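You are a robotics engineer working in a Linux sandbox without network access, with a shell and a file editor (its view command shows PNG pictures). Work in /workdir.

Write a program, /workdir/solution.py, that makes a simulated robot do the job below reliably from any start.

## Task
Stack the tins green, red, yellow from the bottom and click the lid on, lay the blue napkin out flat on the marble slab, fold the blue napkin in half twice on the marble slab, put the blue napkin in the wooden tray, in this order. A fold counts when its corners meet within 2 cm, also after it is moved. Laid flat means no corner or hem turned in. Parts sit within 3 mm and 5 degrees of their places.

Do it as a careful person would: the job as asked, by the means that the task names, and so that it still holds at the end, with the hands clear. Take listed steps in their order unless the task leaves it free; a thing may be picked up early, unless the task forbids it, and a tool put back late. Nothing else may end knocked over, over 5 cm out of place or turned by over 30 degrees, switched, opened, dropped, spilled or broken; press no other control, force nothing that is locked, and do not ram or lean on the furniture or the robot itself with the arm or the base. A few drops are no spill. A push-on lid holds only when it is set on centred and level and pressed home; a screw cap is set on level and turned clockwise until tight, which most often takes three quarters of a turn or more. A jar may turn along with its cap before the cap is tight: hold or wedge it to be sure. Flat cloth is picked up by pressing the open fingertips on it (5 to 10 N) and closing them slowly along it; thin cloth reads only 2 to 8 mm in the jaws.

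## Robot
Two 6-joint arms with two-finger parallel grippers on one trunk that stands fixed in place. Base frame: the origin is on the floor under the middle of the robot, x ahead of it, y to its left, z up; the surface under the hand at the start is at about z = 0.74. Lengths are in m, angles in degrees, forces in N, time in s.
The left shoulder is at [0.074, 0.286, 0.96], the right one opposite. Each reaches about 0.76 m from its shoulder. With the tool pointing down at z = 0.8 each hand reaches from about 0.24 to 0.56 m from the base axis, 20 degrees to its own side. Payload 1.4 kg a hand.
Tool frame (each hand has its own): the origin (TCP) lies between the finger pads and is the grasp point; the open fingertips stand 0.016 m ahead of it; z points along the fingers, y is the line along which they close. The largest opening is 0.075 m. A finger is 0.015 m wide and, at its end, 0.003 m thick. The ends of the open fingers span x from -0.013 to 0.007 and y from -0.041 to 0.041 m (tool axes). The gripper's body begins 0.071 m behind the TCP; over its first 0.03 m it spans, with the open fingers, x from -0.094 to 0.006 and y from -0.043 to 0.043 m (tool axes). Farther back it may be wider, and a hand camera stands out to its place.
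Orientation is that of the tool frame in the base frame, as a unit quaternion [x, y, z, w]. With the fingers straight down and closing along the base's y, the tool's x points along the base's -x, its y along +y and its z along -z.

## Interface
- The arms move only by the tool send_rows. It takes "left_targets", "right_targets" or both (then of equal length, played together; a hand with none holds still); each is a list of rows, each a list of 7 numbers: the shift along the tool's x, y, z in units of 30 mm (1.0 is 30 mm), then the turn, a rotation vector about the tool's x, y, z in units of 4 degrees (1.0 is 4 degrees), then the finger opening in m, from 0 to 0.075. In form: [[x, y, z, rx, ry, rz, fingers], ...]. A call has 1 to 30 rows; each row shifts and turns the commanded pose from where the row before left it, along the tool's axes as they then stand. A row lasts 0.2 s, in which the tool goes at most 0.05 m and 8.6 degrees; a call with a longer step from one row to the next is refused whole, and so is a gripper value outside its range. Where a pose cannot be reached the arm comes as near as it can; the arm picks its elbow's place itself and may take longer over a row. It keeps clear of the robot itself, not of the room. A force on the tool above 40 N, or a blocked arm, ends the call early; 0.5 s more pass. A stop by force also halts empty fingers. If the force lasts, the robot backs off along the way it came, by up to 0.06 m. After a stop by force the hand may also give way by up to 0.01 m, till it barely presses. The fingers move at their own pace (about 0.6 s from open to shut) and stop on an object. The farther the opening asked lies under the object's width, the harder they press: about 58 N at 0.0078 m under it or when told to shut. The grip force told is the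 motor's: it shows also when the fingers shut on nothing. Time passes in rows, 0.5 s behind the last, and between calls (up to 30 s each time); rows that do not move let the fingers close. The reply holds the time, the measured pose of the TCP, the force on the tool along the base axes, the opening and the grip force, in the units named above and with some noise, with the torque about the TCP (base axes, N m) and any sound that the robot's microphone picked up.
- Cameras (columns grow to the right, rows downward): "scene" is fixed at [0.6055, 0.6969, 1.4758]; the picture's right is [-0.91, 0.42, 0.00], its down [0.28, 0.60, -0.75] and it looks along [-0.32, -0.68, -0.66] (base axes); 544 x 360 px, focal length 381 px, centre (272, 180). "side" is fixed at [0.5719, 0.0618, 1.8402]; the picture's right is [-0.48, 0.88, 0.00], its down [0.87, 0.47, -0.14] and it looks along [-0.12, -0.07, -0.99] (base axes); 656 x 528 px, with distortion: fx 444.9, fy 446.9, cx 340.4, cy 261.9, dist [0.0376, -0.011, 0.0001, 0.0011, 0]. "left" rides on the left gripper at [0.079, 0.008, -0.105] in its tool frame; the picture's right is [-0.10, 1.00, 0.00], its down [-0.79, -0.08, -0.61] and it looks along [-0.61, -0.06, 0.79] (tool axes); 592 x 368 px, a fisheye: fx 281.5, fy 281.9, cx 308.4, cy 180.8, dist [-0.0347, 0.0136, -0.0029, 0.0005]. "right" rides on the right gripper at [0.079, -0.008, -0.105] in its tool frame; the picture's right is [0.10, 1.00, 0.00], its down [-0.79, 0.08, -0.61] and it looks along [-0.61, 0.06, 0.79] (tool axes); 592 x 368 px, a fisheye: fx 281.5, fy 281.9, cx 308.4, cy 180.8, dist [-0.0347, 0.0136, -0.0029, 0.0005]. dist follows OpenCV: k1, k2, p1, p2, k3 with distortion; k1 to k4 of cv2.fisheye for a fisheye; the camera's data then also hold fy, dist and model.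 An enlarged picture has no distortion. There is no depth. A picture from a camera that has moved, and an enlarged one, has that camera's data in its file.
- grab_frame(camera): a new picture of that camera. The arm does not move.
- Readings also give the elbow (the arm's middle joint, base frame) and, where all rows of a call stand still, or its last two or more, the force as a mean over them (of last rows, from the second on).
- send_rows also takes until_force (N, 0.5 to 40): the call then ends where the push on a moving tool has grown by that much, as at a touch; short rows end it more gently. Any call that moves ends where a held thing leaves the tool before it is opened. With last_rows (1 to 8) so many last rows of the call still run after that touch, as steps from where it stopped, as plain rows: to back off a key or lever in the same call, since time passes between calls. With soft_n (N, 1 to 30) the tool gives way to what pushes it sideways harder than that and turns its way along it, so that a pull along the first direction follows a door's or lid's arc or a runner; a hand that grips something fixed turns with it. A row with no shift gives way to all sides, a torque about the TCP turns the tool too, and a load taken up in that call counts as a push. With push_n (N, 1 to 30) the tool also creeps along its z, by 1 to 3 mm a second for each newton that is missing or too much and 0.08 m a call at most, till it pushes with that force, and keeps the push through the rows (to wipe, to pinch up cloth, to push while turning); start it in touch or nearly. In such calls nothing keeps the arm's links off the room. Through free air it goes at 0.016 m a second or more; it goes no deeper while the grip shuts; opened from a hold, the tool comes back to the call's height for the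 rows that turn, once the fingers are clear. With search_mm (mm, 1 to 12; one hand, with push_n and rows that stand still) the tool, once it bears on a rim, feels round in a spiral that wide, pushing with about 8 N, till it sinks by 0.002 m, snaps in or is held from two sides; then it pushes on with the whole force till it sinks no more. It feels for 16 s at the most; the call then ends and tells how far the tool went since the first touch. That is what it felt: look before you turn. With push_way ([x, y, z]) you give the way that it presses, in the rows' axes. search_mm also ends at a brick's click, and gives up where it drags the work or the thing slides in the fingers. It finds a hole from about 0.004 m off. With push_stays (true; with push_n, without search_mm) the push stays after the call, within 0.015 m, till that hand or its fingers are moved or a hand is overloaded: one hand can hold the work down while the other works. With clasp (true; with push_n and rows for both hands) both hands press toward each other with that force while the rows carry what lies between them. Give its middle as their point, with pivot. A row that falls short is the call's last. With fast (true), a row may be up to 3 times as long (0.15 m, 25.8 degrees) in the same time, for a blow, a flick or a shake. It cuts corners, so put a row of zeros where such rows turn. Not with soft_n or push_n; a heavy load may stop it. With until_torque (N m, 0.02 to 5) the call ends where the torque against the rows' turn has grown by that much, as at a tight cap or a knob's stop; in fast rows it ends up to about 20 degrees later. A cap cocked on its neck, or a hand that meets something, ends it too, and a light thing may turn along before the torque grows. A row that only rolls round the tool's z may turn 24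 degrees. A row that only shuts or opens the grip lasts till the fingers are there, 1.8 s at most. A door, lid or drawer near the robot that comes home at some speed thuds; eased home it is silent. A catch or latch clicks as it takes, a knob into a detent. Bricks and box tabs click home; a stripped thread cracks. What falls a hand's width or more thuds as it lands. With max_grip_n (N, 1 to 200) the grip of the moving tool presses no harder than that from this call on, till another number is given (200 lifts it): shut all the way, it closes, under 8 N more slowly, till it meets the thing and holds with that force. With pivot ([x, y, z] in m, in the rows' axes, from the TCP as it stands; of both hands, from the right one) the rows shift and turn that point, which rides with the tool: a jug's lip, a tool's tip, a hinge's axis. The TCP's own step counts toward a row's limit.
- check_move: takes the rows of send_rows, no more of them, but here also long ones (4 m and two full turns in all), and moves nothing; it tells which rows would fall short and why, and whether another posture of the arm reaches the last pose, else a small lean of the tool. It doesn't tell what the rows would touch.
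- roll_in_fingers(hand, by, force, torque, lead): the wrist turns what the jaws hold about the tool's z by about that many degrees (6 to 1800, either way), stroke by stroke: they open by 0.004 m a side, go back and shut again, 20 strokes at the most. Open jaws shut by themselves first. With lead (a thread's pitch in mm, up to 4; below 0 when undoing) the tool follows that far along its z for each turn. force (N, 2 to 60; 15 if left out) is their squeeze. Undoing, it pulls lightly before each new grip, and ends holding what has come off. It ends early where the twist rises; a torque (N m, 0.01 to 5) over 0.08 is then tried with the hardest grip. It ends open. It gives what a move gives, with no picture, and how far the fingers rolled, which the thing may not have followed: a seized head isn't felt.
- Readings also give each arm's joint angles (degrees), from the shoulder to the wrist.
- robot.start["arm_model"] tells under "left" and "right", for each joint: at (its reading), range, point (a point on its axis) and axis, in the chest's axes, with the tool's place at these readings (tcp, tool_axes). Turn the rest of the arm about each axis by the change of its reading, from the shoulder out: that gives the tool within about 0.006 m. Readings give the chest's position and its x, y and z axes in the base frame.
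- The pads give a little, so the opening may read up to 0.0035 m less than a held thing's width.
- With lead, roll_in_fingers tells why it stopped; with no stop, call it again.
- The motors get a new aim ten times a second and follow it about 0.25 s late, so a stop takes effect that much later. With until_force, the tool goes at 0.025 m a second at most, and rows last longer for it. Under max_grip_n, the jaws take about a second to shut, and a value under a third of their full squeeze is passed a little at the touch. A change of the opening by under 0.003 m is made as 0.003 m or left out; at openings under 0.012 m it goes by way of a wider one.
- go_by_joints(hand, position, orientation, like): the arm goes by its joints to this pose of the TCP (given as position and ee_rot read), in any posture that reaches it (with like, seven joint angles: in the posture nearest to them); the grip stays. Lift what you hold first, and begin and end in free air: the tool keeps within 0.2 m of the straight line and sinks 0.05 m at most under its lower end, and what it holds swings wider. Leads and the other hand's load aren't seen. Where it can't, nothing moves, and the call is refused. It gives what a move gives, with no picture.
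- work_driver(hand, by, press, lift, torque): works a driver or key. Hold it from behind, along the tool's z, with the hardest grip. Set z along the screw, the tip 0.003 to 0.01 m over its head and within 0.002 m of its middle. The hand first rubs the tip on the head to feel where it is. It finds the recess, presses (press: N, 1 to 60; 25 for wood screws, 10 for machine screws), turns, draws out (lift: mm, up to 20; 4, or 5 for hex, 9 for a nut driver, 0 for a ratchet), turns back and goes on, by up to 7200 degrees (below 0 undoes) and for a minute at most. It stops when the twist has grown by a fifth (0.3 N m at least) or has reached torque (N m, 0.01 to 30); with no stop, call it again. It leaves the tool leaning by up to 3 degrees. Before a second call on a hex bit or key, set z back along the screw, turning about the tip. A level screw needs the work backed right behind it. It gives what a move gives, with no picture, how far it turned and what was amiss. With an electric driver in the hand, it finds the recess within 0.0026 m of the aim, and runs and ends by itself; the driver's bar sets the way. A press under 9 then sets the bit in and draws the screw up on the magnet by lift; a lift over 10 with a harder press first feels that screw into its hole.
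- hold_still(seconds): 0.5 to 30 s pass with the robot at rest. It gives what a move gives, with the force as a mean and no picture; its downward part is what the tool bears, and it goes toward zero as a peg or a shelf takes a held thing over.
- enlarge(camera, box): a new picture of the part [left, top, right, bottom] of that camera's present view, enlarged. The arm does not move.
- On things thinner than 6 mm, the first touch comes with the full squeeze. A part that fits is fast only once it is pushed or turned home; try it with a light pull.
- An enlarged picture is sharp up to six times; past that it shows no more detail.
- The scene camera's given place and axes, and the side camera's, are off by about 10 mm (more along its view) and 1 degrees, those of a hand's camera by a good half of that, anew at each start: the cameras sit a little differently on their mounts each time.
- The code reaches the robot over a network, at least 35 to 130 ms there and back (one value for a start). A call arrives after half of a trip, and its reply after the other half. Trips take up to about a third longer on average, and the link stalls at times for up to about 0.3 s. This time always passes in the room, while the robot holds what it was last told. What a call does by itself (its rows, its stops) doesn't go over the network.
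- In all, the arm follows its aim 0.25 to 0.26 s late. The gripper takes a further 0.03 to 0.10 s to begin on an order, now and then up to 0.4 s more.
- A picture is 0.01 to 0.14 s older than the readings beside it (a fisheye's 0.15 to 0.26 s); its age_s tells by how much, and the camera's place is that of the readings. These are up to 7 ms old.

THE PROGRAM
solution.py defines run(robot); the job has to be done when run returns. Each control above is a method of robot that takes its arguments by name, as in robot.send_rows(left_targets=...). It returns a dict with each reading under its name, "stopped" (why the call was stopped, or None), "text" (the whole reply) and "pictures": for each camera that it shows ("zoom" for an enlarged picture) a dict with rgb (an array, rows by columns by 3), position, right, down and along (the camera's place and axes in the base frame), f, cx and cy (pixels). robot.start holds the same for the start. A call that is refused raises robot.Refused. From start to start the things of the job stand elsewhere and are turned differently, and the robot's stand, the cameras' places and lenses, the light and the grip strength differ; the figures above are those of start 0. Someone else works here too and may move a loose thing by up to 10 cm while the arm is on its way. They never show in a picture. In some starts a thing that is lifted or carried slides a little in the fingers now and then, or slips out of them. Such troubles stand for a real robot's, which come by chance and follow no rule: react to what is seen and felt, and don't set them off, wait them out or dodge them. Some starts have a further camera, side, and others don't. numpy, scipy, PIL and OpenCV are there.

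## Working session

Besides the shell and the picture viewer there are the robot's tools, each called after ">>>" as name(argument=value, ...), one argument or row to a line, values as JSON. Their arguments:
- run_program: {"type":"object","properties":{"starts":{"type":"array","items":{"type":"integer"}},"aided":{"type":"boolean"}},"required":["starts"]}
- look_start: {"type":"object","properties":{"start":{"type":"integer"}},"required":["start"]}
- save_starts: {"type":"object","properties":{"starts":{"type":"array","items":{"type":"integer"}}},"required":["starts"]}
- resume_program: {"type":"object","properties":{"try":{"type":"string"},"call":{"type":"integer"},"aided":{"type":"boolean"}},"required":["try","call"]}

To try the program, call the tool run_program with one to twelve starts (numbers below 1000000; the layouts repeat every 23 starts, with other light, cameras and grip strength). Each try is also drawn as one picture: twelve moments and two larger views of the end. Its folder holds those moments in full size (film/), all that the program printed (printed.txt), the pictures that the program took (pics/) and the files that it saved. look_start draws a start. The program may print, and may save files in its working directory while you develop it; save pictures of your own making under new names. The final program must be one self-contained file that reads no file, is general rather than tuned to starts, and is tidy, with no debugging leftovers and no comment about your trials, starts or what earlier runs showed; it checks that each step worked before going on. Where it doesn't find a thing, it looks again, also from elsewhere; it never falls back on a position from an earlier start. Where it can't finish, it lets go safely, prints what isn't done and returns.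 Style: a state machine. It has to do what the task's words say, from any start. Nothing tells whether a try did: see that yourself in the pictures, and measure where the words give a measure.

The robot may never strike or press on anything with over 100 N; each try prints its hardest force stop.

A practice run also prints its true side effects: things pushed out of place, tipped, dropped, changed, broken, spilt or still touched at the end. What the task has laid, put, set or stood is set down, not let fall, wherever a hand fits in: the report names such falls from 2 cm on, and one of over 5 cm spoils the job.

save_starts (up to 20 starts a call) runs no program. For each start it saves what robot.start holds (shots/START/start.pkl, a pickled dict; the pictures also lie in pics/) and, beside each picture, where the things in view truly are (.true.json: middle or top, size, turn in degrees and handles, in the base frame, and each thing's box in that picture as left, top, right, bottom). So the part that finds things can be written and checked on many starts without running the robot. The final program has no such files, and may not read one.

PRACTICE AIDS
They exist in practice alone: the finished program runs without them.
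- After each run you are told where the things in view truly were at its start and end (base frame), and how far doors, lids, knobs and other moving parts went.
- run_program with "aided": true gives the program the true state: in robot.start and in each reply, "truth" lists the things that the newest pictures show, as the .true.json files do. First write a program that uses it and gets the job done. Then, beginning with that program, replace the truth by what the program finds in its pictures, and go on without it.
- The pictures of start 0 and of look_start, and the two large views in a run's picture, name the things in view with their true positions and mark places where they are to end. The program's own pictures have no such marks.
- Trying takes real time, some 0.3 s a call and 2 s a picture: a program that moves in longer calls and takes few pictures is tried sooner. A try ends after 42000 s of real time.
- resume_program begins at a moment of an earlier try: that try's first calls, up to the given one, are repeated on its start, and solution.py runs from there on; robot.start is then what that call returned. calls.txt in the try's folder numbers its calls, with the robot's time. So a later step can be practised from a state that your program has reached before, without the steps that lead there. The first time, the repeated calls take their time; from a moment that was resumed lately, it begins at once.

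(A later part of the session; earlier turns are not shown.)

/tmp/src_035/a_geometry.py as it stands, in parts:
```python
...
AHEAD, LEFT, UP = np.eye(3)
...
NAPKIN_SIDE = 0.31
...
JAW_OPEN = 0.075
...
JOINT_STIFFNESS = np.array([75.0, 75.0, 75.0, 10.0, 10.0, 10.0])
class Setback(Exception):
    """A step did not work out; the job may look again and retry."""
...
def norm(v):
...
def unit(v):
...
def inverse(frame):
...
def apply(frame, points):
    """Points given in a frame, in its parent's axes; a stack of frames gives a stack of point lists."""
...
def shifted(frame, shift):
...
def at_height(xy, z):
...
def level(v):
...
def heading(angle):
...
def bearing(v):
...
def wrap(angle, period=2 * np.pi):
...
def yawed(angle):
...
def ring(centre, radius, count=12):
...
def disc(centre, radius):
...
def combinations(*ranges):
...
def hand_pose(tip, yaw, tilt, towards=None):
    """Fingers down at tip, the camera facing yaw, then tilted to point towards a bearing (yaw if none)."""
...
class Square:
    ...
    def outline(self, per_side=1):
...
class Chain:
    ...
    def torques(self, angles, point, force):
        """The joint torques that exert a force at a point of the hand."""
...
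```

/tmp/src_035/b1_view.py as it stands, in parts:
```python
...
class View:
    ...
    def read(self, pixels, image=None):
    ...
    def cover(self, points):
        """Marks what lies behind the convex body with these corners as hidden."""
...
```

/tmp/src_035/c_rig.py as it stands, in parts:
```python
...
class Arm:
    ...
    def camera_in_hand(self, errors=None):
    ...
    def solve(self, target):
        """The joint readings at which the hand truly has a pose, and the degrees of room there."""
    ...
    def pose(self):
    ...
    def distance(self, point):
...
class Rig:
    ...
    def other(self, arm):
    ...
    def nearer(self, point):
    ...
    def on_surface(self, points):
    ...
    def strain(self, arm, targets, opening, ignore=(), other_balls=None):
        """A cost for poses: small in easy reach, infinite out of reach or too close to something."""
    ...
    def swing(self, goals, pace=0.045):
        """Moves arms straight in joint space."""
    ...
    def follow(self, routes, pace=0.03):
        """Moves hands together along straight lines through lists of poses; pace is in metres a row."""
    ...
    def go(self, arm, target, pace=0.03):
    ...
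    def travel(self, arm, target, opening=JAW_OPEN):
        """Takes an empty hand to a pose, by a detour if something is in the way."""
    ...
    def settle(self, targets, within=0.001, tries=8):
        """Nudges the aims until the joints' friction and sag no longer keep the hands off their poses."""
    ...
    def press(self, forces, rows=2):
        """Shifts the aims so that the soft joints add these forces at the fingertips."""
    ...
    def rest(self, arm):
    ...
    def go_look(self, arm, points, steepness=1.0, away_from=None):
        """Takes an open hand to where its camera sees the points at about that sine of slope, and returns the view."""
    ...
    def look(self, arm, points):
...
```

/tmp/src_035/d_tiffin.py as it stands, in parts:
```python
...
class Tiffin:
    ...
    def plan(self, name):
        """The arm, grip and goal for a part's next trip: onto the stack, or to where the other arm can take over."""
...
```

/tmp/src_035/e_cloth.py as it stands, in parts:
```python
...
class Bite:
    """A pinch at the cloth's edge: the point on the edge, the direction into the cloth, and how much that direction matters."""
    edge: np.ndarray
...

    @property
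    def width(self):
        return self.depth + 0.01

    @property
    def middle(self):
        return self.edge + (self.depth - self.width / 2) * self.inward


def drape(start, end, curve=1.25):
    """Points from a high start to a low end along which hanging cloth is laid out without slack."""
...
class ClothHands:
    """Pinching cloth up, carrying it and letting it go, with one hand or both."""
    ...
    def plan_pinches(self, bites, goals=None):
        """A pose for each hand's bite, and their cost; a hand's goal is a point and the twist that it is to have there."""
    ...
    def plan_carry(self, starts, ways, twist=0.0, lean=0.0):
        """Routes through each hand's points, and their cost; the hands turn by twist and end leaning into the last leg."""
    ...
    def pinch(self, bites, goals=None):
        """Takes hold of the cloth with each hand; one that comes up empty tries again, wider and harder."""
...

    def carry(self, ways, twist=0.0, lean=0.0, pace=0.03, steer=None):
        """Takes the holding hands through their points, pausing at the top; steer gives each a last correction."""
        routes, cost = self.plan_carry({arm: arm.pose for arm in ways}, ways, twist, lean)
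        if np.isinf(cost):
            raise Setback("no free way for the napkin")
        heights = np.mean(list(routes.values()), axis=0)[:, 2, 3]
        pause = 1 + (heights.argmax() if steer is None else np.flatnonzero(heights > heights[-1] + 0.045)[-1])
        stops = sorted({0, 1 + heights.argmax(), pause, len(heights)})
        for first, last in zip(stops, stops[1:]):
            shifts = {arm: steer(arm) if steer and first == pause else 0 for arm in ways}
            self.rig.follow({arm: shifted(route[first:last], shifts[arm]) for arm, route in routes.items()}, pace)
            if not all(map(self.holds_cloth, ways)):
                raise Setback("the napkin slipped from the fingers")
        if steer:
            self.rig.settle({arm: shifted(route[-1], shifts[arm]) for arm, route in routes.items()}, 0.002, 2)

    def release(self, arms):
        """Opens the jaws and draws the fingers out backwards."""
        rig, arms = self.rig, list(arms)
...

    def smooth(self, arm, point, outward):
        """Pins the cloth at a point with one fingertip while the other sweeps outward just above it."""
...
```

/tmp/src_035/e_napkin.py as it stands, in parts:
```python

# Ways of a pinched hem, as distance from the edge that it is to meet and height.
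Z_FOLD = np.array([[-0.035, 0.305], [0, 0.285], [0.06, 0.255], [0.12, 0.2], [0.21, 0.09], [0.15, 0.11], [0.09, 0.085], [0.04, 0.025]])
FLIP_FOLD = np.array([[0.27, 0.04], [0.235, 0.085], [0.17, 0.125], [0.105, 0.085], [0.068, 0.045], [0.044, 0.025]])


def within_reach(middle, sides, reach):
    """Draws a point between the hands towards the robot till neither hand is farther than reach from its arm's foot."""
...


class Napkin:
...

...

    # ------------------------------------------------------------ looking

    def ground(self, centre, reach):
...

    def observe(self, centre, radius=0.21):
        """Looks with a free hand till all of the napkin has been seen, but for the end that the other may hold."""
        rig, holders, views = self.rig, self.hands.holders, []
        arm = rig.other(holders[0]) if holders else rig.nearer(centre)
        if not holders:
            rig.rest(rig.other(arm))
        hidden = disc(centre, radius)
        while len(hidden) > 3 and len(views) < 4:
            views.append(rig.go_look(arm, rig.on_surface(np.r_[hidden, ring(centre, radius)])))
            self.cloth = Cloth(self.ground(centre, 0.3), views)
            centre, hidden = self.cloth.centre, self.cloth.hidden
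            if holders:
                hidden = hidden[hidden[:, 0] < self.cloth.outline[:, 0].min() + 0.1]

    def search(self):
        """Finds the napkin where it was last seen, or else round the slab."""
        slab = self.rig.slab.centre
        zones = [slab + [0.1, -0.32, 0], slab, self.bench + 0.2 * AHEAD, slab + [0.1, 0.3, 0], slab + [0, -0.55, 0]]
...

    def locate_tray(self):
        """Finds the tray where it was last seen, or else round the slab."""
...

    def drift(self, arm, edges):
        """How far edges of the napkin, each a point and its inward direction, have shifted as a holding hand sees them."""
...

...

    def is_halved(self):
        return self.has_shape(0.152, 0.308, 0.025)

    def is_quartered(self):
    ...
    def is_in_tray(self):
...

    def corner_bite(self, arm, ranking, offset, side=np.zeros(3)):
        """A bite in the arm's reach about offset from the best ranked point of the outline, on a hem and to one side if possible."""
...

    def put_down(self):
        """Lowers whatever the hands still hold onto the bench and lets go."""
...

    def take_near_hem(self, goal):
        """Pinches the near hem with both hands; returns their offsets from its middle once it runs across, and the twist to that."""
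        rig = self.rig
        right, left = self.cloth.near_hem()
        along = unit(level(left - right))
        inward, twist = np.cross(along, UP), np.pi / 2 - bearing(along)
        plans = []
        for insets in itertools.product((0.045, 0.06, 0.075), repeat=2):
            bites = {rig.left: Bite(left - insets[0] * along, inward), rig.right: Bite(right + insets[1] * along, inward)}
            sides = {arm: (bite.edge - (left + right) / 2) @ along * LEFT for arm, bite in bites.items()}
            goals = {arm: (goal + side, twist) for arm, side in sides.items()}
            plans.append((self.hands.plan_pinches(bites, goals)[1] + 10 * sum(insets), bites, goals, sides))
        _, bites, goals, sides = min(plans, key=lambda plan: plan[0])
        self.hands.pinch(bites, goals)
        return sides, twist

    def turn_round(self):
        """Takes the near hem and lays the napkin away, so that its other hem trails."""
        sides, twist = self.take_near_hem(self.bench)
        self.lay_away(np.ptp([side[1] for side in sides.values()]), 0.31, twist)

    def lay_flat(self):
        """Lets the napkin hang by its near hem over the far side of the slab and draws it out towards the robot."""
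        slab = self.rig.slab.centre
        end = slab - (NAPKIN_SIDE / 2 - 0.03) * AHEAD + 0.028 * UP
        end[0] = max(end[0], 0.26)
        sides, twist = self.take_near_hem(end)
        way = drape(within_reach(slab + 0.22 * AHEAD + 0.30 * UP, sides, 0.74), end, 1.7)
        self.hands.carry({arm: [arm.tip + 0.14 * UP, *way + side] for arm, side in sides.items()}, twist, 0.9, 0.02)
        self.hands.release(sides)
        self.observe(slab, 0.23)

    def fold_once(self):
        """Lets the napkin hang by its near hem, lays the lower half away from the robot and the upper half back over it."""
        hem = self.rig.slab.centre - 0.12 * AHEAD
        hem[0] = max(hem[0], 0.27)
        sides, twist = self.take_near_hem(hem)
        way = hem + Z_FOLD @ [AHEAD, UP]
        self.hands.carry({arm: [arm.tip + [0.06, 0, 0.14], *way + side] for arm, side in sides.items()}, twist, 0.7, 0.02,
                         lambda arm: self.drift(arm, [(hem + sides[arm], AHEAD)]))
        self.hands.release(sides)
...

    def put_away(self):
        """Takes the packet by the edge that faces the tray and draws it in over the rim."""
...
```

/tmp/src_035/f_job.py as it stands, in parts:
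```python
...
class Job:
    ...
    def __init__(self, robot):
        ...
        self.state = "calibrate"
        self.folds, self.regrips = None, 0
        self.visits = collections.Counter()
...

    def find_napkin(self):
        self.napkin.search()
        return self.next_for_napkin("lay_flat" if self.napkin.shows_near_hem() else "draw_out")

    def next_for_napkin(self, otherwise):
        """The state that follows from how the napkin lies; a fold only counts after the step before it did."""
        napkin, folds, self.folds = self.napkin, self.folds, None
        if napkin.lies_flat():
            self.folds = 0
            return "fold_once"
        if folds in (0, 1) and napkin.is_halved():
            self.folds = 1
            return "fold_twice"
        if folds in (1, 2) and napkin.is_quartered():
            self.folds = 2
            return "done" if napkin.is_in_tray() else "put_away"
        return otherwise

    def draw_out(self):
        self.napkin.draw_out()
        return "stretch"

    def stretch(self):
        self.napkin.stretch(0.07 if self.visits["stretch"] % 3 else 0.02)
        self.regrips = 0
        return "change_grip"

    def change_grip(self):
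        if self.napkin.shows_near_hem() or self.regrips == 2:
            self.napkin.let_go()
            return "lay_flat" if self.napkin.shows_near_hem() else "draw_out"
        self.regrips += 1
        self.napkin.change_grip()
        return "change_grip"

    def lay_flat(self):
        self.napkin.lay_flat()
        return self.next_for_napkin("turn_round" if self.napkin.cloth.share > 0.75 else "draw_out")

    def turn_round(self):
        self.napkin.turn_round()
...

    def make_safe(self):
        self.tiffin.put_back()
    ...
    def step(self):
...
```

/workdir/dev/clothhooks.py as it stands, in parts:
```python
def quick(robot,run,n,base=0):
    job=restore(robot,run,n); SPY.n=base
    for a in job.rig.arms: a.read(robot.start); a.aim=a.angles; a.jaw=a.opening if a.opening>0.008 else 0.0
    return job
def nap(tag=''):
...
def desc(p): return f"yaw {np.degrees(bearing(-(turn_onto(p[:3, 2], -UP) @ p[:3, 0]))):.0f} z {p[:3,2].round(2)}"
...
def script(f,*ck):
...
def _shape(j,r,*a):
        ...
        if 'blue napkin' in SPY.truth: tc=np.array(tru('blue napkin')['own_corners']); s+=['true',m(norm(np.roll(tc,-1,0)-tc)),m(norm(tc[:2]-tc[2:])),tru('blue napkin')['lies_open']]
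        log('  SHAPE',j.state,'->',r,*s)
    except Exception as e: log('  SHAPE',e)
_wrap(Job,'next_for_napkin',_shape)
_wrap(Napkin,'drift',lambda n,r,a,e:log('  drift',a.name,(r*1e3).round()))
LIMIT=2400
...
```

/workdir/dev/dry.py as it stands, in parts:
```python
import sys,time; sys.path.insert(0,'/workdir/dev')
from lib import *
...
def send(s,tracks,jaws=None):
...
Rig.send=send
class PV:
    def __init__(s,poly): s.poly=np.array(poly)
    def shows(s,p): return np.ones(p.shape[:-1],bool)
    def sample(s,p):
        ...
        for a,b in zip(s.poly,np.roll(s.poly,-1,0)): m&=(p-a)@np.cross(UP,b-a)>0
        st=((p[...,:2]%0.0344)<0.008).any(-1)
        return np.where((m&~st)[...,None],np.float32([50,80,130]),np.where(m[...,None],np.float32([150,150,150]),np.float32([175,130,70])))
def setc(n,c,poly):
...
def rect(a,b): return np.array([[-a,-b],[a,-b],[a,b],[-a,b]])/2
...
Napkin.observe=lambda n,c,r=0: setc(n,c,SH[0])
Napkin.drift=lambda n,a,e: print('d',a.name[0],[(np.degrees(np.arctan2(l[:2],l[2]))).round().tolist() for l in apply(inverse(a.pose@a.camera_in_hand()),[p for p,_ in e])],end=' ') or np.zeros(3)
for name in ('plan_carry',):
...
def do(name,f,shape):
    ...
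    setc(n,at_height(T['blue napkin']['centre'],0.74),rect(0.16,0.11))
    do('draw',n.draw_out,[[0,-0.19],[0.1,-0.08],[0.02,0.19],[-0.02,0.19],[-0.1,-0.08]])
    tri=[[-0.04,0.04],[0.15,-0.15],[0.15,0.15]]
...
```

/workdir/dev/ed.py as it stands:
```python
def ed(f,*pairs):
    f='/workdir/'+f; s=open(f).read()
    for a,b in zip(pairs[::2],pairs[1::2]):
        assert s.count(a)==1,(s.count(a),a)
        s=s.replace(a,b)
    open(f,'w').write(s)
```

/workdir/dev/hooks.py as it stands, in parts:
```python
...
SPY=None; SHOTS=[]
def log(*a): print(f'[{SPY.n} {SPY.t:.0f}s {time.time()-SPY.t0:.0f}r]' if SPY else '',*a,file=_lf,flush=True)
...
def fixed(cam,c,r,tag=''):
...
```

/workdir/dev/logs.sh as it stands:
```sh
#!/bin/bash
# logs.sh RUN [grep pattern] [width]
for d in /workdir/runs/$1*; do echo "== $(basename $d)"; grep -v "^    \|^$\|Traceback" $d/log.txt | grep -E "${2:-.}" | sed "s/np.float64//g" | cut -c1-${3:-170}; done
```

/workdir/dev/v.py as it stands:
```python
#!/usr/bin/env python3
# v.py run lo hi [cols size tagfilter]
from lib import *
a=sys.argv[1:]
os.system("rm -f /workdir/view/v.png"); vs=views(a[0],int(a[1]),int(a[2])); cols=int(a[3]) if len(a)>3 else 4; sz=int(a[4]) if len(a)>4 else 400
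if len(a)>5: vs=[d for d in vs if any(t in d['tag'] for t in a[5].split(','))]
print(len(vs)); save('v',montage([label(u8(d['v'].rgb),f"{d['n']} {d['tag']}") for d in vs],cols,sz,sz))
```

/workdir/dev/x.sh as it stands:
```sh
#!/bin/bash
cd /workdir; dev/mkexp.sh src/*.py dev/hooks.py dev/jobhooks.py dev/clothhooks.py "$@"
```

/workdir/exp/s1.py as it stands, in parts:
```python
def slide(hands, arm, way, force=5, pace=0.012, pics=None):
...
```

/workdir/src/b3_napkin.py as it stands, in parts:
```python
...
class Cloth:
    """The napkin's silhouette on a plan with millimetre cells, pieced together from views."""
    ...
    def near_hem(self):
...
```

View /workdir/view/v.png

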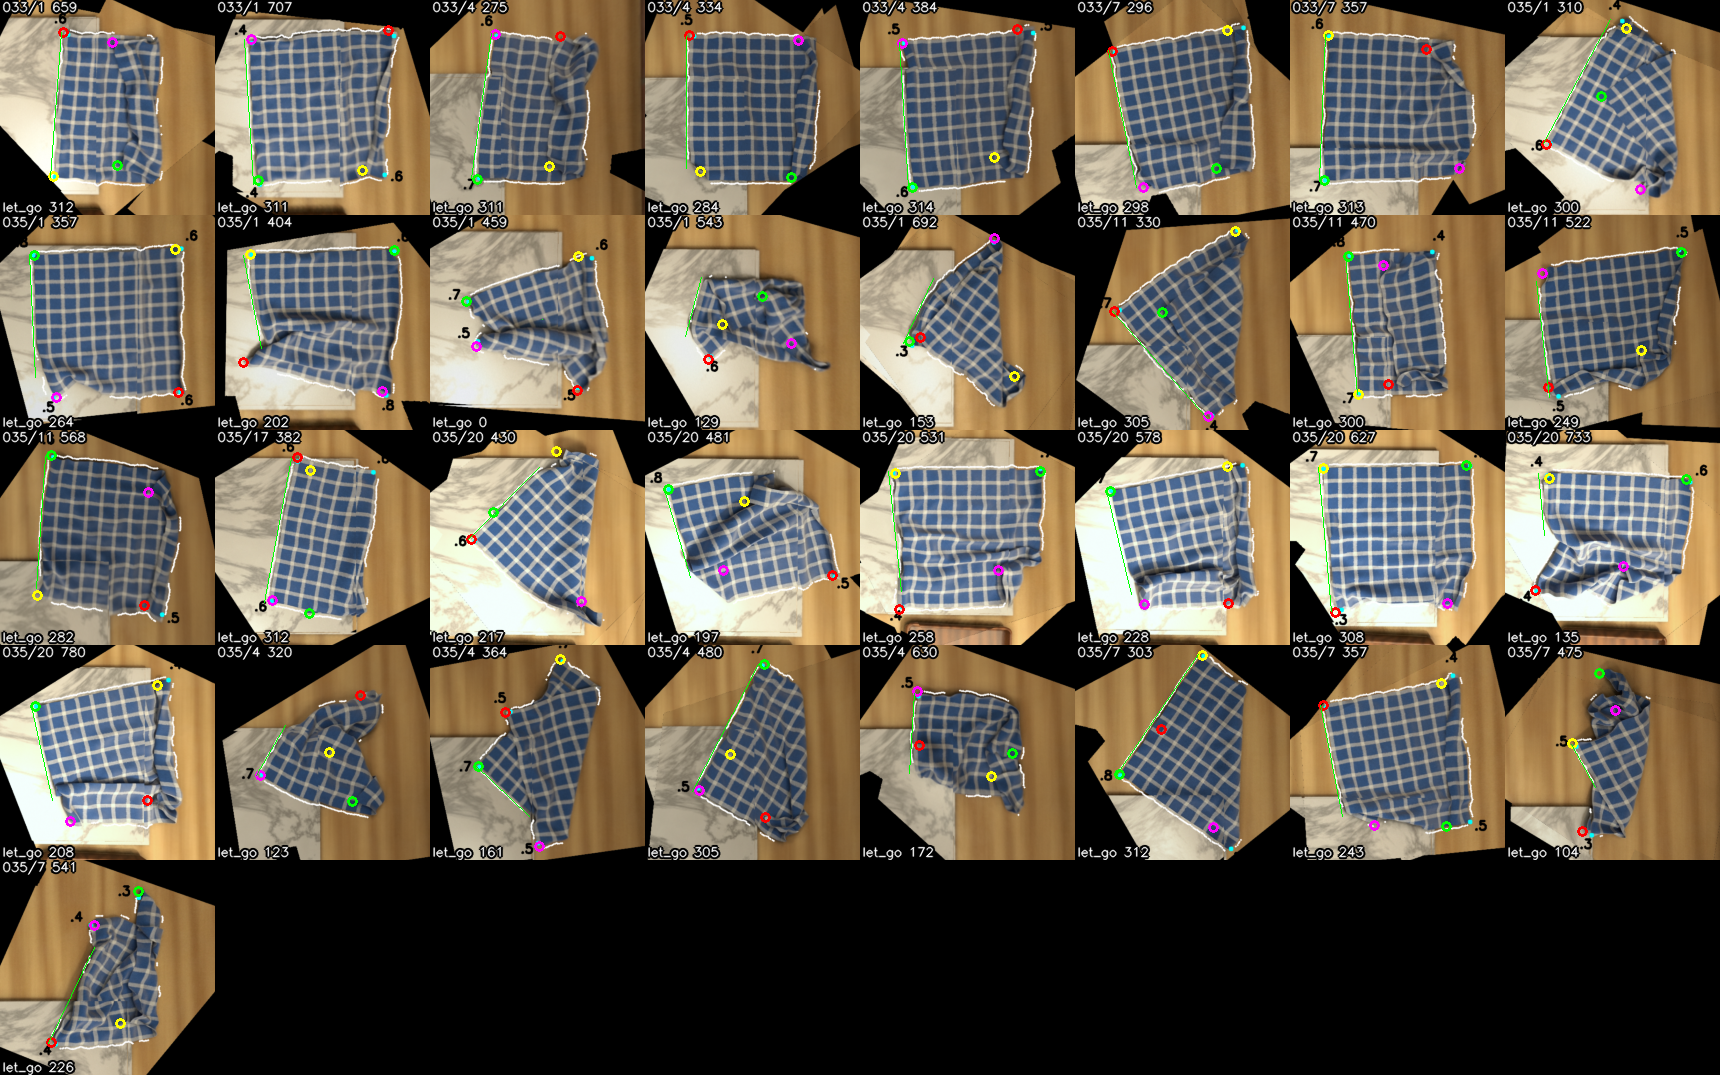

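```bash
cd /workdir && cat > /tmp/e.py <<'EOF'
import sys,re; sys.path.insert(0,'/workdir/dev')
from ed import ed
s=open('/workdir/src/e_cloth.py').read()
a=s.index('    def carry(self'); b=s.index('    def release(')
s=s[:a]+'''    def carry(self, ways, twist=0.0, lean=0.0, pace=0.03, steer=None):
        """Takes the holding hands through their points, pausing at the top; steer gives them a last correction."""
        routes, cost = self.plan_carry({arm: arm.pose for arm in ways}, ways, twist, lean)
        if np.isinf(cost):
            raise Setback("no free way for the napkin")
        heights = np.mean(list(routes.values()), axis=0)[:, 2, 3]
        pause = 1 + (heights.argmax() if steer is None else np.flatnonzero(heights > heights[-1] + 0.045)[-1])
        stops = sorted({0, 1 + heights.argmax(), pause, len(heights)})
        for first, last in zip(stops, stops[1:]):
            if steer and first == pause:
                routes = {arm: shifted(routes[arm], shift) for arm, shift in steer().items()}
            self.rig.follow({arm: route[first:last] for arm, route in routes.items()}, pace)
            if not all(map(self.holds_cloth, ways)):
                raise Setback("the napkin slipped from the fingers")
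        if steer:
            self.rig.settle({arm: route[-1] for arm, route in routes.items()}, 0.0015, 3)

'''+s[b:]
a=s.index('    def smooth(')
s=s[:a]+'''    def slide(self, start, goal, twist=0.0, lead=0.0):
        """Moves flat cloth like a sheet, its middle from start to goal, under open fingertips about lead ahead of that."""
        rig, onward = self.rig, unit(level(goal - start))
        arm = rig.nearer(start + lead * onward)
        rig.rest(rig.other(arm))
        rolls, tilts, leads = combinations(np.radians(np.arange(-105, 106, 15)), np.radians(np.arange(-40, 41, 10)),
                                           np.linspace(-0.1, 0.1, 5))
        shares = np.linspace(0, 1, int(norm(goal - start) / 0.012) + 4)[:, None]
        yaws = arm.outward(start) + rolls
        tips = start + shares[..., None] * (goal - start) + leads[:, None] * heading(bearing(onward) + shares * twist)
        poses = hand_pose(at_height(tips, rig.slab.centre[2] + 0.006), yaws + shares * twist, tilts)
        costs = (sum(rig.strain(arm, shifted(poses[[0, -1]], lift * UP), JAW_OPEN).sum(0) for lift in (0, 0.035))
                 + 2 * wrap(yaws - bearing(onward), np.pi) ** 2 + tilts ** 2 + 12 * np.abs(leads - lead)
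                 + 300 * np.maximum(rig.slab.beyond(tips).max(0) + 0.015, 0))
        if np.isinf(costs.min()):
            raise Setback("the napkin cannot be slid there")
        poses = poses[:, costs.argmin()]
        rig.travel(arm, shifted(poses[0], 0.035 * UP))
        rig.go(arm, poses[0], 0.015)
        rig.settle({arm: poses[0]}, 0.0015, 2)
        rig.press({arm: -5 * UP}, 3)
        angles, touched = arm.solve(poses)[0], arm.tip
        track = angles + arm.chain.torques(angles, poses[:, :3, 3], -5 * UP) / JOINT_STIFFNESS
        rig.send({arm: track[1:] - track[0] + arm.aim})
        lag = level(poses[-1, :3, 3] - poses[0, :3, 3] + touched - arm.tip)
        rig.swing({arm: arm.aim + arm.solve(shifted(poses[-1], lag))[0] - angles[-1]}, 0.012)
        rig.go(arm, shifted(arm.pose, 0.002 * UP), 0.015)
        rig.go(arm, shifted(poses[-1], 0.035 * UP), 0.015)
'''
open('/workdir/src/e_cloth.py','w').write(s)

s=open('/workdir/src/e_napkin.py').read()
def cut(s,a,b,new):
    i=s.index(a); j=s.index(b,i); return s[:i]+new+s[j:]
s=cut(s,'# Ways of a pinched','def within_reach','''# Ways of a pinched hem, as distance from the edge that it is to meet and height.
Z_FOLD = np.array([[-0.035, 0.305], [0, 0.285], [0.06, 0.255], [0.12, 0.2], [0.21, 0.09], [0.15, 0.11], [0.09, 0.085], [0.028, 0.02]])
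FLIP_FOLD = np.array([[0.27, 0.04], [0.235, 0.085], [0.17, 0.12], [0.105, 0.085], [0.06, 0.045], [0.029, 0.022]])


''')
s=cut(s,'    @property\n    def bench','    # ------------------------------------------------------------ looking','''    @property
    def bench(self):
        """The near middle of the place, in reach of both arms, where the napkin is spread."""
        x, y, z = self.rig.slab.centre
        return np.array([max(x - 0.13, 0.29), y - 0.12, z])

''')
s=cut(s,'    def observe(','    def search(','''    def observe(self, centre, radius=0.21):
        """Looks with a free hand till all of the napkin has been seen, but for the end that the right hand may hold."""
        rig, holders, views = self.rig, self.hands.holders, []
        arm = rig.left if holders else rig.nearer(centre)
        if not holders:
            rig.rest(rig.other(arm))
        hidden = disc(centre, radius)
        while len(hidden) > 3 and len(views) < 4:
            views.append(rig.go_look(arm, rig.on_surface(np.r_[hidden, ring(centre, radius)])))
            for top, width in (post for name, post in rig.posts.items() if name == "lid"):
                views[-1].cover(np.r_[ring(top, width + 0.004), ring(rig.on_surface(top), width + 0.004)])
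            self.cloth = Cloth(self.ground(centre, 0.3), views)
            centre, hidden = self.cloth.centre, self.cloth.hidden
            if holders:
                hidden = hidden[hidden[:, 1] > self.cloth.outline[:, 1].max() - 0.15]

''')
s=cut(s,'    def drift(','    def is_halved(','''    def drift(self, arm, corner, edges):
        """How far a corner, with its edges in these directions, lies from where a holding hand expects it."""
        cloth = Cloth(self.ground(corner, 0.15), [self.rig.look(arm, ring(corner, 0.11))])
        found = cloth.corner_near(corner, edges)
        if found is None:
            raise Setback("a corner of the lower layer is not in its place")
        return found - corner

    def shows_near_hem(self):
        right, left = self.cloth.near_hem()
        return 0.26 < norm(left - right) < 0.335 and self.cloth.share > 0.45

    def has_shape(self, depth, width, slack):
        """Whether the napkin is a rectangle of these measures, with all of its corners out."""
        corners = self.cloth.corners()
        sides = np.roll(corners, -1, 0) - corners
        border = (corners + np.linspace(0, 1, 12)[:, None, None] * sides).reshape(-1, 3)
        return np.abs(norm(sides) - [depth, width] * 2).max() < slack and self.cloth.gaps(border).max() < slack

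    def is_nearly_flat(self):
        return self.cloth.share > 0.85 and self.has_shape(NAPKIN_SIDE, NAPKIN_SIDE, 0.07)

    def is_flat(self):
        return self.has_shape(0.308, 0.308, 0.012)

    def is_on_slab(self):
        return self.rig.slab.beyond(self.cloth.outline).max() < 0

''')
s=cut(s,'    def corner_bite(','    def put_down(','''    def best_bite(self, arm, costs, keenness):
        """The bite at the point of the outline where these costs and those of the pinch are least."""
        cloth = self.cloth
        costs = costs + 30 * np.maximum(arm.distance(cloth.outline) - 0.6, 0)
        options = [(costs[i], Bite(cloth.outline[i], cloth.inward[i], keenness)) for i in np.argsort(costs)[:45:3]]
        return min(options, key=lambda option: option[0] + self.hands.plan_pinches({arm: option[1]})[1])[1]

    def corner_bite(self, arm):
        """A bite on a hem beside what looks most like a free corner."""
        cloth = self.cloth
        merits = 3 * cloth.cornerness + 8 * norm(cloth.outline - cloth.centre)
        tips = merits == ndimage.maximum_filter1d(merits, 21, mode="wrap")
        costs = (50 * np.abs(cdist(cloth.outline, cloth.outline[tips]) - 0.03) - merits[tips]).min(1)
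        return self.best_bite(arm, costs - cloth.hemness, 0.7)

    def fetch(self):
        """Brings the napkin into the right arm's reach."""
        arm = self.rig.left
        self.rig.rest(self.rig.right)
        self.hands.pinch({arm: self.corner_bite(arm)})
        self.hands.carry({arm: [arm.tip + 0.15 * UP, self.rig.slab.centre + 0.36 * UP, self.bench + [0.08, 0, 0.04]]})
        self.hands.release([arm])

    def draw_out(self):
        """Lets the napkin hang from the right hand and drags it out to the right, so that a corner trails."""
        rig, arm, slab = self.rig, self.rig.right, self.rig.slab.centre
        start = np.array([self.bench[0] + 0.08, slab[1] + (0.1 if slab[1] < 0.09 else -0.1), slab[2] + 0.42])
        end = rig.on_surface(start - 0.55 * LEFT) + 0.03 * UP
        rig.rest(rig.left)
        self.hands.pinch({arm: self.corner_bite(arm)})
        self.hands.carry({arm: [arm.tip + 0.15 * UP, at_height((arm.tip + start) / 2, start[2] - 0.01), *drape(start, end)]})
        self.observe(end + 0.31 * LEFT, 0.15)

    def stretch(self):
        """Takes a hem well up from the trailing corner with the left hand and lays the napkin away, folded askew."""
        rig, cloth = self.rig, self.cloth
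        spokes = norm(cloth.outline - cloth.outline[norm(cloth.outline - rig.right.tip).argmax()])
        self.hands.pinch({rig.left: self.best_bite(rig.left, 25 * np.abs(spokes - 0.13) - 1.5 * cloth.hemness, 1.0)})
        span = norm(rig.left.tip - rig.right.tip) + 0.02
        sides = {rig.left: span / 2 * LEFT, rig.right: -span / 2 * LEFT}
        end = within_reach(self.bench + 0.28 * AHEAD + 0.04 * UP, sides, 0.7)
        way = drape(self.bench + 0.27 * UP, end)
        self.hands.carry({arm: [arm.tip + 0.12 * UP, *way + side] for arm, side in sides.items()})
        self.hands.release(sides)
        self.observe(end + [-0.1, 0.04, 0], 0.23)

''')
s=cut(s,'    def take_near_hem(','    def put_away(','''    def take_near_hem(self, goal):
        """Pinches the near hem with both hands; returns their offsets from its middle once it runs across, and the twist to that."""
        rig = self.rig
        right, left = self.cloth.near_hem()
        along = unit(level(left - right))
        inward, twist = np.cross(along, UP), np.pi / 2 - bearing(along)
        plans = []
        for insets in itertools.product((0.038, 0.052, 0.066), repeat=2):
            bites = {rig.left: Bite(left - insets[0] * along, inward), rig.right: Bite(right + insets[1] * along, inward)}
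            sides = {arm: (bite.edge - (left + right) / 2) @ along * LEFT for arm, bite in bites.items()}
            goals = {arm: (goal + side, twist) for arm, side in sides.items()}
            plans.append((self.hands.plan_pinches(bites, goals)[1] + 20 * sum(insets), bites, goals, sides))
        _, bites, goals, sides = min(plans, key=lambda plan: plan[0])
        self.hands.pinch(bites, goals)
        return sides, twist

    def lay_flat(self):
        """Lets the napkin hang by its near hem beyond the slab and draws it out towards the robot."""
        slab = self.rig.slab.centre
        end = slab - (NAPKIN_SIDE / 2 - 0.03) * AHEAD + 0.028 * UP
        end[0] = max(end[0], 0.26)
        taut = (NAPKIN_SIDE + 0.015) / norm(np.subtract(*self.cloth.near_hem()))
        sides, twist = self.take_near_hem(end)
        top = within_reach(slab + 0.26 * AHEAD + 0.31 * UP, sides, 0.74)
        way = np.array([top, *drape(top - 0.05 * UP, end + 0.03 * AHEAD), end])
        self.hands.carry({arm: [arm.tip + 0.14 * UP, *way + taut * side] for arm, side in sides.items()}, twist, 0.9, 0.02)
        self.hands.release(sides)
        self.observe(slab, 0.23)

    def skew(self):
        """The turn that would set the flat napkin square to the slab."""
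        near_right, far_right, far_left, near_left = self.cloth.corners()
        return wrap(self.rig.slab.yaw - bearing(far_right + far_left - near_right - near_left), np.pi / 2)

    def centre(self):
        """Slides the flat napkin to the middle of the slab."""
        self.hands.slide(self.cloth.corners().mean(0), self.rig.slab.centre + 0.01 * AHEAD, self.skew(), 0.05)
        self.observe(self.rig.slab.centre, 0.23)

    def scrape(self):
        """Slides the side with the worst corner off the slab and back, so that the slab's edge turns out what is tucked under."""
        slab, corners = self.rig.slab.centre, self.cloth.corners()
        gaps = self.cloth.gaps(corners)
        outward = np.sign((corners[gaps.argmax()] - slab)[0]) * AHEAD
        beyond = slab + min(0.065 + max(1.7 * gaps.max(), 0.04), 0.17) * outward
        self.hands.slide(corners.mean(0), beyond, self.skew())
        self.hands.slide(beyond, slab + 0.01 * AHEAD, 0.0, 0.1)
        self.observe(slab, 0.23)

    def fold_once(self):
        """Lets the napkin hang by its near hem, lays the lower half away from the robot and the upper half back over it."""
        hem = self.rig.slab.centre - 0.12 * AHEAD
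        hem[0] = max(hem[0], 0.27)
        sides, twist = self.take_near_hem(hem)
        way = hem + Z_FOLD @ [AHEAD, UP]

        def steer():
            drifts = {arm: self.drift(arm, hem + NAPKIN_SIDE / 2 * unit(side), [AHEAD, -unit(side)]) for arm, side in sides.items()}
            return {arm: [drift[0], np.mean(list(drifts.values()), axis=0)[1], 0] for arm, drift in drifts.items()}

        self.hands.carry({arm: [arm.tip + [0.06, 0, 0.14], *way + side] for arm, side in sides.items()}, twist, 0.9, 0.02, steer)
        self.hands.release(sides)
        self.observe(hem + NAPKIN_SIDE / 4 * AHEAD, 0.2)

    def fold_twice(self):
        """Turns the left end of the halved napkin over onto the right one."""
        rig = self.rig
        near_right, far_right, far_left, near_left = self.cloth.corners()
        start, goal = near_left + 0.06 * unit(far_left - near_left), near_right + 0.06 * unit(far_right - near_right)
        back = unit(start - goal)
        bite = Bite(start, -back, depth=0.032)
        for arm in rig.arms:
            rig.rest(arm)
        arm = min(rig.arms, key=lambda arm: self.hands.plan_pinches({arm: bite})[1] + 5 * arm.distance(goal))
        self.hands.pinch({arm: bite})
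        self.hands.carry({arm: goal + FLIP_FOLD @ [back, UP]}, 0.0, 1.0, 0.02,
                         lambda: {arm: self.drift(arm, near_right, [back, np.cross(back, UP)])})
        self.hands.release([arm])
        self.observe((near_right + far_right) / 2 + NAPKIN_SIDE / 4 * back, 0.14)

''')
open('/workdir/src/e_napkin.py','w').write(s)

s=open('/workdir/src/f_job.py').read()
s=cut(s,'    def find_napkin(','    def make_safe(','''    def find_napkin(self):
        self.napkin.search()
        return self.next_for_napkin()

    def next_for_napkin(self):
        """The state that follows from how the napkin lies; a fold only counts after the step before it did."""
        napkin, folds, self.folds = self.napkin, self.folds, None
        if napkin.is_flat():
            self.folds = 0 if napkin.is_on_slab() else None
            return "fold_once" if napkin.is_on_slab() else "centre"
        if folds in (0, 1) and napkin.is_halved():
            self.folds = 1
            return "fold_twice"
        if folds in (1, 2) and napkin.is_quartered():
            self.folds = 2
            return "done" if napkin.is_in_tray() else "put_away"
        if napkin.is_nearly_flat() and self.scrapes < 2:
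            return "scrape"
        if napkin.shows_near_hem():
            return "lay_flat"
        return "draw_out" if self.rig.right.distance(napkin.cloth.outline).min() < 0.62 else "fetch"

    def fetch(self):
        self.napkin.fetch()
        return "find_napkin"

    def draw_out(self):
        self.napkin.draw_out()
        return "stretch"

    def stretch(self):
        self.napkin.stretch()
        return self.next_for_napkin()

    def lay_flat(self):
        self.scrapes = 0
        self.napkin.lay_flat()
        return self.next_for_napkin()

    def scrape(self):
        self.scrapes += 1
        self.napkin.scrape()
        return self.next_for_napkin()

    def centre(self):
        self.napkin.centre()
        return self.next_for_napkin()

    def fold_once(self):
        self.napkin.fold_once()
        return self.next_for_napkin()

    def fold_twice(self):
        self.napkin.fold_twice()
        return self.next_for_napkin()

    def put_away(self):
        self.napkin.locate_tray()
        self.napkin.put_away()
        return self.next_for_napkin()

''').replace('self.folds, self.regrips = None, 0','self.folds, self.scrapes = None, 0')
open('/workdir/src/f_job.py','w').write(s)
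ed('dev/clothhooks.py',"lambda n,r,a,e:log","lambda n,r,a,c,e:log","""    for a in job.rig.arms: a.read""","""    job.__dict__.setdefault('scrapes',0)
    for a in job.rig.arms: a.read""","log('  SHAPE',j.state,'->',r,*s)","log('  SHAPE',j.state,'->',r,*s)\n        if j.folds and 'blue napkin' in SPY.truth: nap()")
ed('dev/dry.py',"class PV:\n","class PV:\n    glare=225\n","""lambda n,a,e: print('d',a.name[0],[(np.degrees(np.arctan2(l[:2],l[2]))).round().tolist() for l in apply(inverse(a.pose@a.camera_in_hand()),[p for p,_ in e])],end=' ') or np.zeros(3)""","lambda n,a,c,e: np.zeros(3)")
s=open('/workdir/dev/dry.py').read()
s=cut(s,"    do('draw'","do('f1'","""    do('draw',n.draw_out,[[0,-0.25],[0.07,0.03],[0.0,0.11],[-0.07,0.03]])
    do('stretch',n.stretch,[[0.1,-0.22],[0.1,0.14],[0.025,0.21],[-0.153,-0.042]])
    do('flat',n.lay_flat,rect(0.31,0.31)); print(n.is_flat(),end='')
    for sg in (1,-1):
        setc(n,rig.slab.centre,sg*np.array([[-.155,-.155],[.155,-.155],[.155,.1],[.1,.155],[-.155,.155]])); do('scr',n.scrape,rect(0.31,0.31))
    """)
open('/workdir/dev/dry.py','w').write(s)
EOF
python3 /tmp/e.py; (python3 dev/dry.py 17 7 9 > /tmp/d1.txt 2>&1 & python3 dev/dry.py 11 20 13 > /tmp/d2.txt 2>&1; wait); cat /tmp/d1.txt /tmp/d2.txt
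```

```text
/workdir/src/e_napkin.py:196: RuntimeWarning: divide by zero encountered in scalar divide
  taut = (NAPKIN_SIDE + 0.015) / norm(np.subtract(*self.cloth.near_hem()))
17 [ 0.51 -0.11] | draw p0.1 c1.0 | stretch p0.6 c1.7 | flat pinf SETBACK the napkin cannot be pinched there False| scr | scr | f1 p0.4 c1.5 | f2 p0.1 c0.6 | put p0.4 c0.9 
7 [0.46 0.29] | draw p0.4 c1.0 | stretch p0.0 c1.1 | flat pinf SETBACK the napkin cannot be pinched there False| scr | scr | f1 p0.8 c1.2 | f2 p0.0 c0.7 | put p0.0 c2.1 
9 [ 0.36 -0.06] | draw p0.0 c0.8 | stretch p0.1 c1.2 | flat pinf SETBACK the napkin cannot be pinched there False| scr | scr | f1 p3.9 c1.6 | f2 p0.1 c0.8 | put p0.0 c0.5 
/workdir/src/e_napkin.py:196: RuntimeWarning: divide by zero encountered in scalar divide
  taut = (NAPKIN_SIDE + 0.015) / norm(np.subtract(*self.cloth.near_hem()))
11 [0.36 0.24] | draw p0.0 c1.3 | stretch p0.0 c1.1 | flat pinf SETBACK the napkin cannot be pinched there False| scr | scr | f1 p5.0 c1.5 | f2 p0.0 c0.8 | put p0.0 c1.2 
20 [ 0.51 -0.01] | draw p0.0 c1.3 | stretch p0.2 c1.7 | flat pinf SETBACK the napkin cannot be pinched there False| scr | scr | f1 p0.3 c1.2 | f2 p0.3 c1.1 | put p0.1 c1.4 
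13 [0.46 0.04] | draw p0.0 c1.2 | stretch p0.0 c1.2 | flat pinf SETBACK the napkin cannot be pinched there False| scr | scr | f1 p0.2 c1.3 | f2 p0.5 c1.3 | put p0.0 c0.8 
```

```bash
cd /workdir && cat > /tmp/e.py <<'EOF'
import sys,re; sys.path.insert(0,'/workdir/dev')
from ed import ed
ed('src/e_napkin.py','''    # ------------------------------------------------------------ looking
''','''    @property
    def home(self):
        """Where the middle of the flat napkin belongs: on the slab, its near hem not too close to be pinched."""
        x, y, z = self.rig.slab.centre
        return np.array([max(x, min(x + 0.022, 0.39)), y, z])

    # ------------------------------------------------------------ looking
''','''        end = slab - (NAPKIN_SIDE / 2 - 0.03) * AHEAD + 0.028 * UP
        end[0] = max(end[0], 0.26)
''','''        end = self.home - (NAPKIN_SIDE / 2 - 0.03) * AHEAD + 0.028 * UP
''','self.rig.slab.centre + 0.01 * AHEAD, self.skew()','self.home, self.skew()','slab + 0.01 * AHEAD, 0.0','self.home, 0.0',
'beyond(self.cloth.outline).max() < 0\n\n    def is_halved','beyond(self.cloth.outline).max() < 0.003\n\n    def is_halved')
ed('dev/dry.py',"st=((p[...,:2]%0.0344)","st=(((p@yawed(bearing(s.poly[-1]-s.poly[-2])))[...,:2]%0.0344)","do('f1'","setc(n,n.home,rect(.31,.31)); do('f1'")
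EOF
python3 /tmp/e.py; (python3 dev/dry.py 17 7 9 > /tmp/d1.txt 2>&1 & python3 dev/dry.py 11 20 13 > /tmp/d2.txt 2>&1; wait); cat /tmp/d1.txt /tmp/d2.txt
cat > exp/s2.py <<'EOF'
def pics(h,r,arms):
    arms=list(arms)
    for a in arms: fixed('scene',PRE[a]-0.02*UP,0.09,'after')
    nap('released')
PRE={}
_rel=ClothHands.release
def rel_(h,arms):
    for a in arms: PRE[a]=a.tip; fixed('scene',a.tip-0.02*UP,0.09,'before'); log(a.name,a.tip,desc(a.pose))
    nap('held'); _rel(h,arms); pics(h,None,arms)
ClothHands.release=rel_
def f(job,rig,hands):
    job.state='scrape'
    while job.state in ('scrape','centre','fold_once','fold_twice','put_away'): job.step()
script(f,'035_start7',326,326)
EOF
dev/x.sh exp/s2.py
```

```text
17 [ 0.51 -0.11] | draw p0.1 c1.0 | stretch p1.2 c1.6 | flat p2.4 c2.7 True| scr | scr | f1 p0.4 c1.5 | f2 p0.1 c0.6 | put p0.4 c0.9 
7 [0.46 0.29] | draw p0.4 c1.0 | stretch p0.0 c1.4 | flat p0.3 c3.2 True| scr | scr | f1 p0.8 c1.3 | f2 p0.0 c0.7 | put p0.0 c2.1 
9 [ 0.36 -0.06] | draw p0.0 c1.0 | stretch p0.1 c1.2 | flat p0.1 c3.1 True| scr | scr | f1 p1.7 c1.7 | f2 p0.1 c0.8 | put p0.0 c0.5 
11 [0.36 0.24] | draw p0.0 c1.1 | stretch p0.0 c1.2 | flat p0.1 c3.3 True| scr | scr | f1 p2.0 c1.4 | f2 p0.0 c0.8 | put p0.0 c1.2 
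20 [ 0.51 -0.01] | draw p0.0 c1.3 | stretch p0.1 c1.9 | flat p0.6 c2.6 True| scr | scr | f1 p0.3 c1.2 | f2 p0.3 c1.1 | put p0.1 c1.4 
13 [0.46 0.04] | draw p0.0 c1.2 | stretch p0.1 c1.0 | flat p0.1 c2.6 True| scr | scr | f1 p0.2 c1.3 | f2 p0.5 c1.3 | put p0.0 c0.8 
```

>>> resume_program(
  try="035_start7",
  call=326,
  aided=true,
)

```text
start 7: the program ran to its end; ended at 642 s after 106 calls; force stops 0; side effects: none; picture: runs/039_start7/film.png
truly, at the start (base frame, m): green tiffin tin middle [0.336, 0.523, 0.763], turned 39.0 degrees; red tiffin tin middle [0.386, 0.044, 0.763], turned -122.0 degrees; yellow tiffin tin middle [0.346, 0.654, 0.763], turned -77.0 degrees; tiffin lid middle [0.442, -0.085, 0.754], turned 172.0 degrees; blue napkin middle [0.638, 0.003, 0.763], its own corners [[0.634, 0.024, 0.741], [0.712, -0.054, 0.741], [0.673, 0.046, 0.741], [0.528, 0.056, 0.742]], 17% lying open; marble slab top [0.46, 0.29, 0.75], turned -90.0 degrees; lunch tray top [0.53, 0.602, 0.745], turned -90.0 degrees; wooden tray middle [0.53, 0.602, 0.751], turned -90.0 degrees
truly, at the end (base frame, m): green tiffin tin middle [0.336, 0.522, 0.763], turned 40.0 degrees; red tiffin tin middle [0.335, 0.523, 0.803], turned -49.0 degrees; yellow tiffin tin middle [0.335, 0.523, 0.843], turned -78.0 degrees; tiffin lid middle [0.335, 0.523, 0.874], turned -117.0 degrees; blue napkin middle [0.543, 0.59, 0.75], its own corners [[0.487, 0.5, 0.766], [0.498, 0.496, 0.765], [0.523, 0.501, 0.776], [0.509, 0.513, 0.772]], 26% lying open; marble slab top [0.46, 0.29, 0.75], turned -90.0 degrees; lunch tray top [0.53, 0.602, 0.745], turned -90.0 degrees
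```

```bash
cd /workdir; dev/logs.sh 039; cd dev; python3 v.py 039 0 9999 6 290 | tail -1
```

```text
== 039_start7
10:54:50
[350 496s 104r]   seen scrape 2 share 1.02 hem [0.318] open 0.97
[350 496s 104r]   SHAPE scrape -> fold_once sides [310, 310, 314, 313] cg [1, 7, 6, 2] eg 4 true [309, 311, 315, 305] [443, 433] 0.97
[350 496s 104r] STATE -> fold_once
[363 529s 195r]   drawn 0.038 9 [('left', 0.0017, [-0.0, -2.0, 5.0]), ('right', 0.0017, [3.0, -0.0, 5.0])]
[367 544s 271r]   drift left [-19. -13.   0.]
[369 545s 277r]   drift right [ -9. -13.   0.]
[373 548s 297r] left [0.3501 0.3968 0.7687] yaw -74 z [ 0.54  0.24 -0.81]
[374 548s 298r] right [0.3598 0.1541 0.7691] yaw 97 z [ 0.58  0.5  -0.65]
[374 548s 298r] NAP held [[326, 118, 754], [342, 132, 753], [342, 424, 759], [321, 429, 752]] open 0.5 top 0.778 jaws []
[378 552s 311r] NAP released [[326, 118, 754], [336, 120, 752], [330, 423, 752], [321, 429, 752]] open 0.5 top 0.767 jaws []
[385 563s 320r]   seen fold_once 2 share 0.54 hem [0.317] open 0.5
[385 563s 320r]   SHAPE fold_once -> fold_twice sides [162, 325, 157, 315] cg [6, 3, 1, 2] eg 4 true [10, 303, 11, 311] [305, 309] 0.5
[385 563s 320r] NAP  [[326, 118, 754], [336, 120, 752], [330, 423, 752], [321, 429, 752]] open 0.5 top 0.767 jaws []
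[385 563s 320r] STATE -> fold_twice
[396 583s 376r]   drawn 0.042 9 [('left', 0.002, [-1.0, -3.0, 3.0])]
[400 588s 410r]   drift left [-1. 12.  0.]
[404 592s 432r] left [0.3875 0.1551 0.7715] yaw 0 z [ 0.06  0.6  -0.79]
[404 592s 432r] NAP held [[326, 125, 753], [337, 127, 752], [355, 144, 795], [367, 185, 778]] open 0.25 top 0.795 jaws []
[407 596s 447r] NAP released [[326, 125, 753], [336, 127, 752], [356, 115, 766], [354, 174, 792]] open 0.25 top 0.792 jaws []
[410 601s 452r]   seen fold_twice 1 share 0.26 hem [0.154] open 0.25
[410 601s 452r]   SHAPE fold_twice -> put_away sides [156, 152, 162, 156] cg [6, 1, 3, 7] eg 13 true [10, 27, 65, 69] [34, 64] 0.25
[410 601s 452r] NAP  [[326, 125, 753], [336, 127, 752], [356, 115, 766], [354, 174, 792]] open 0.25 top 0.792 jaws []
[410 601s 452r] STATE -> put_away
[423 625s 566r]   drawn 0.044000000000000004 9 [('left', 0.0023, [-0.0, -1.0, 4.0])]
[426 634s 626r] left [0.5252 0.642  0.7691] yaw 3 z [ 0.57 -0.07 -0.82]
[426 634s 626r] NAP held [[488, 499, 767], [498, 496, 766], [522, 499, 776], [509, 511, 772]] open 0.23 top 0.822 jaws []
[429 638s 636r] NAP released [[487, 500, 766], [498, 496, 765], [523, 501, 776], [509, 513, 772]] open 0.26 top 0.776 jaws []
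[432 642s 640r]   seen put_away 1 share 0.28 hem [0.149] open 0.26
[432 642s 640r]   SHAPE put_away -> fetch sides [191, 166, 160, 156] cg [15, 21, 2, 0] eg 21 true [12, 28, 19, 26] [37, 21] 0.26
[432 642s 640r] STATE -> fetch
[432 642s 640r] END
18
```

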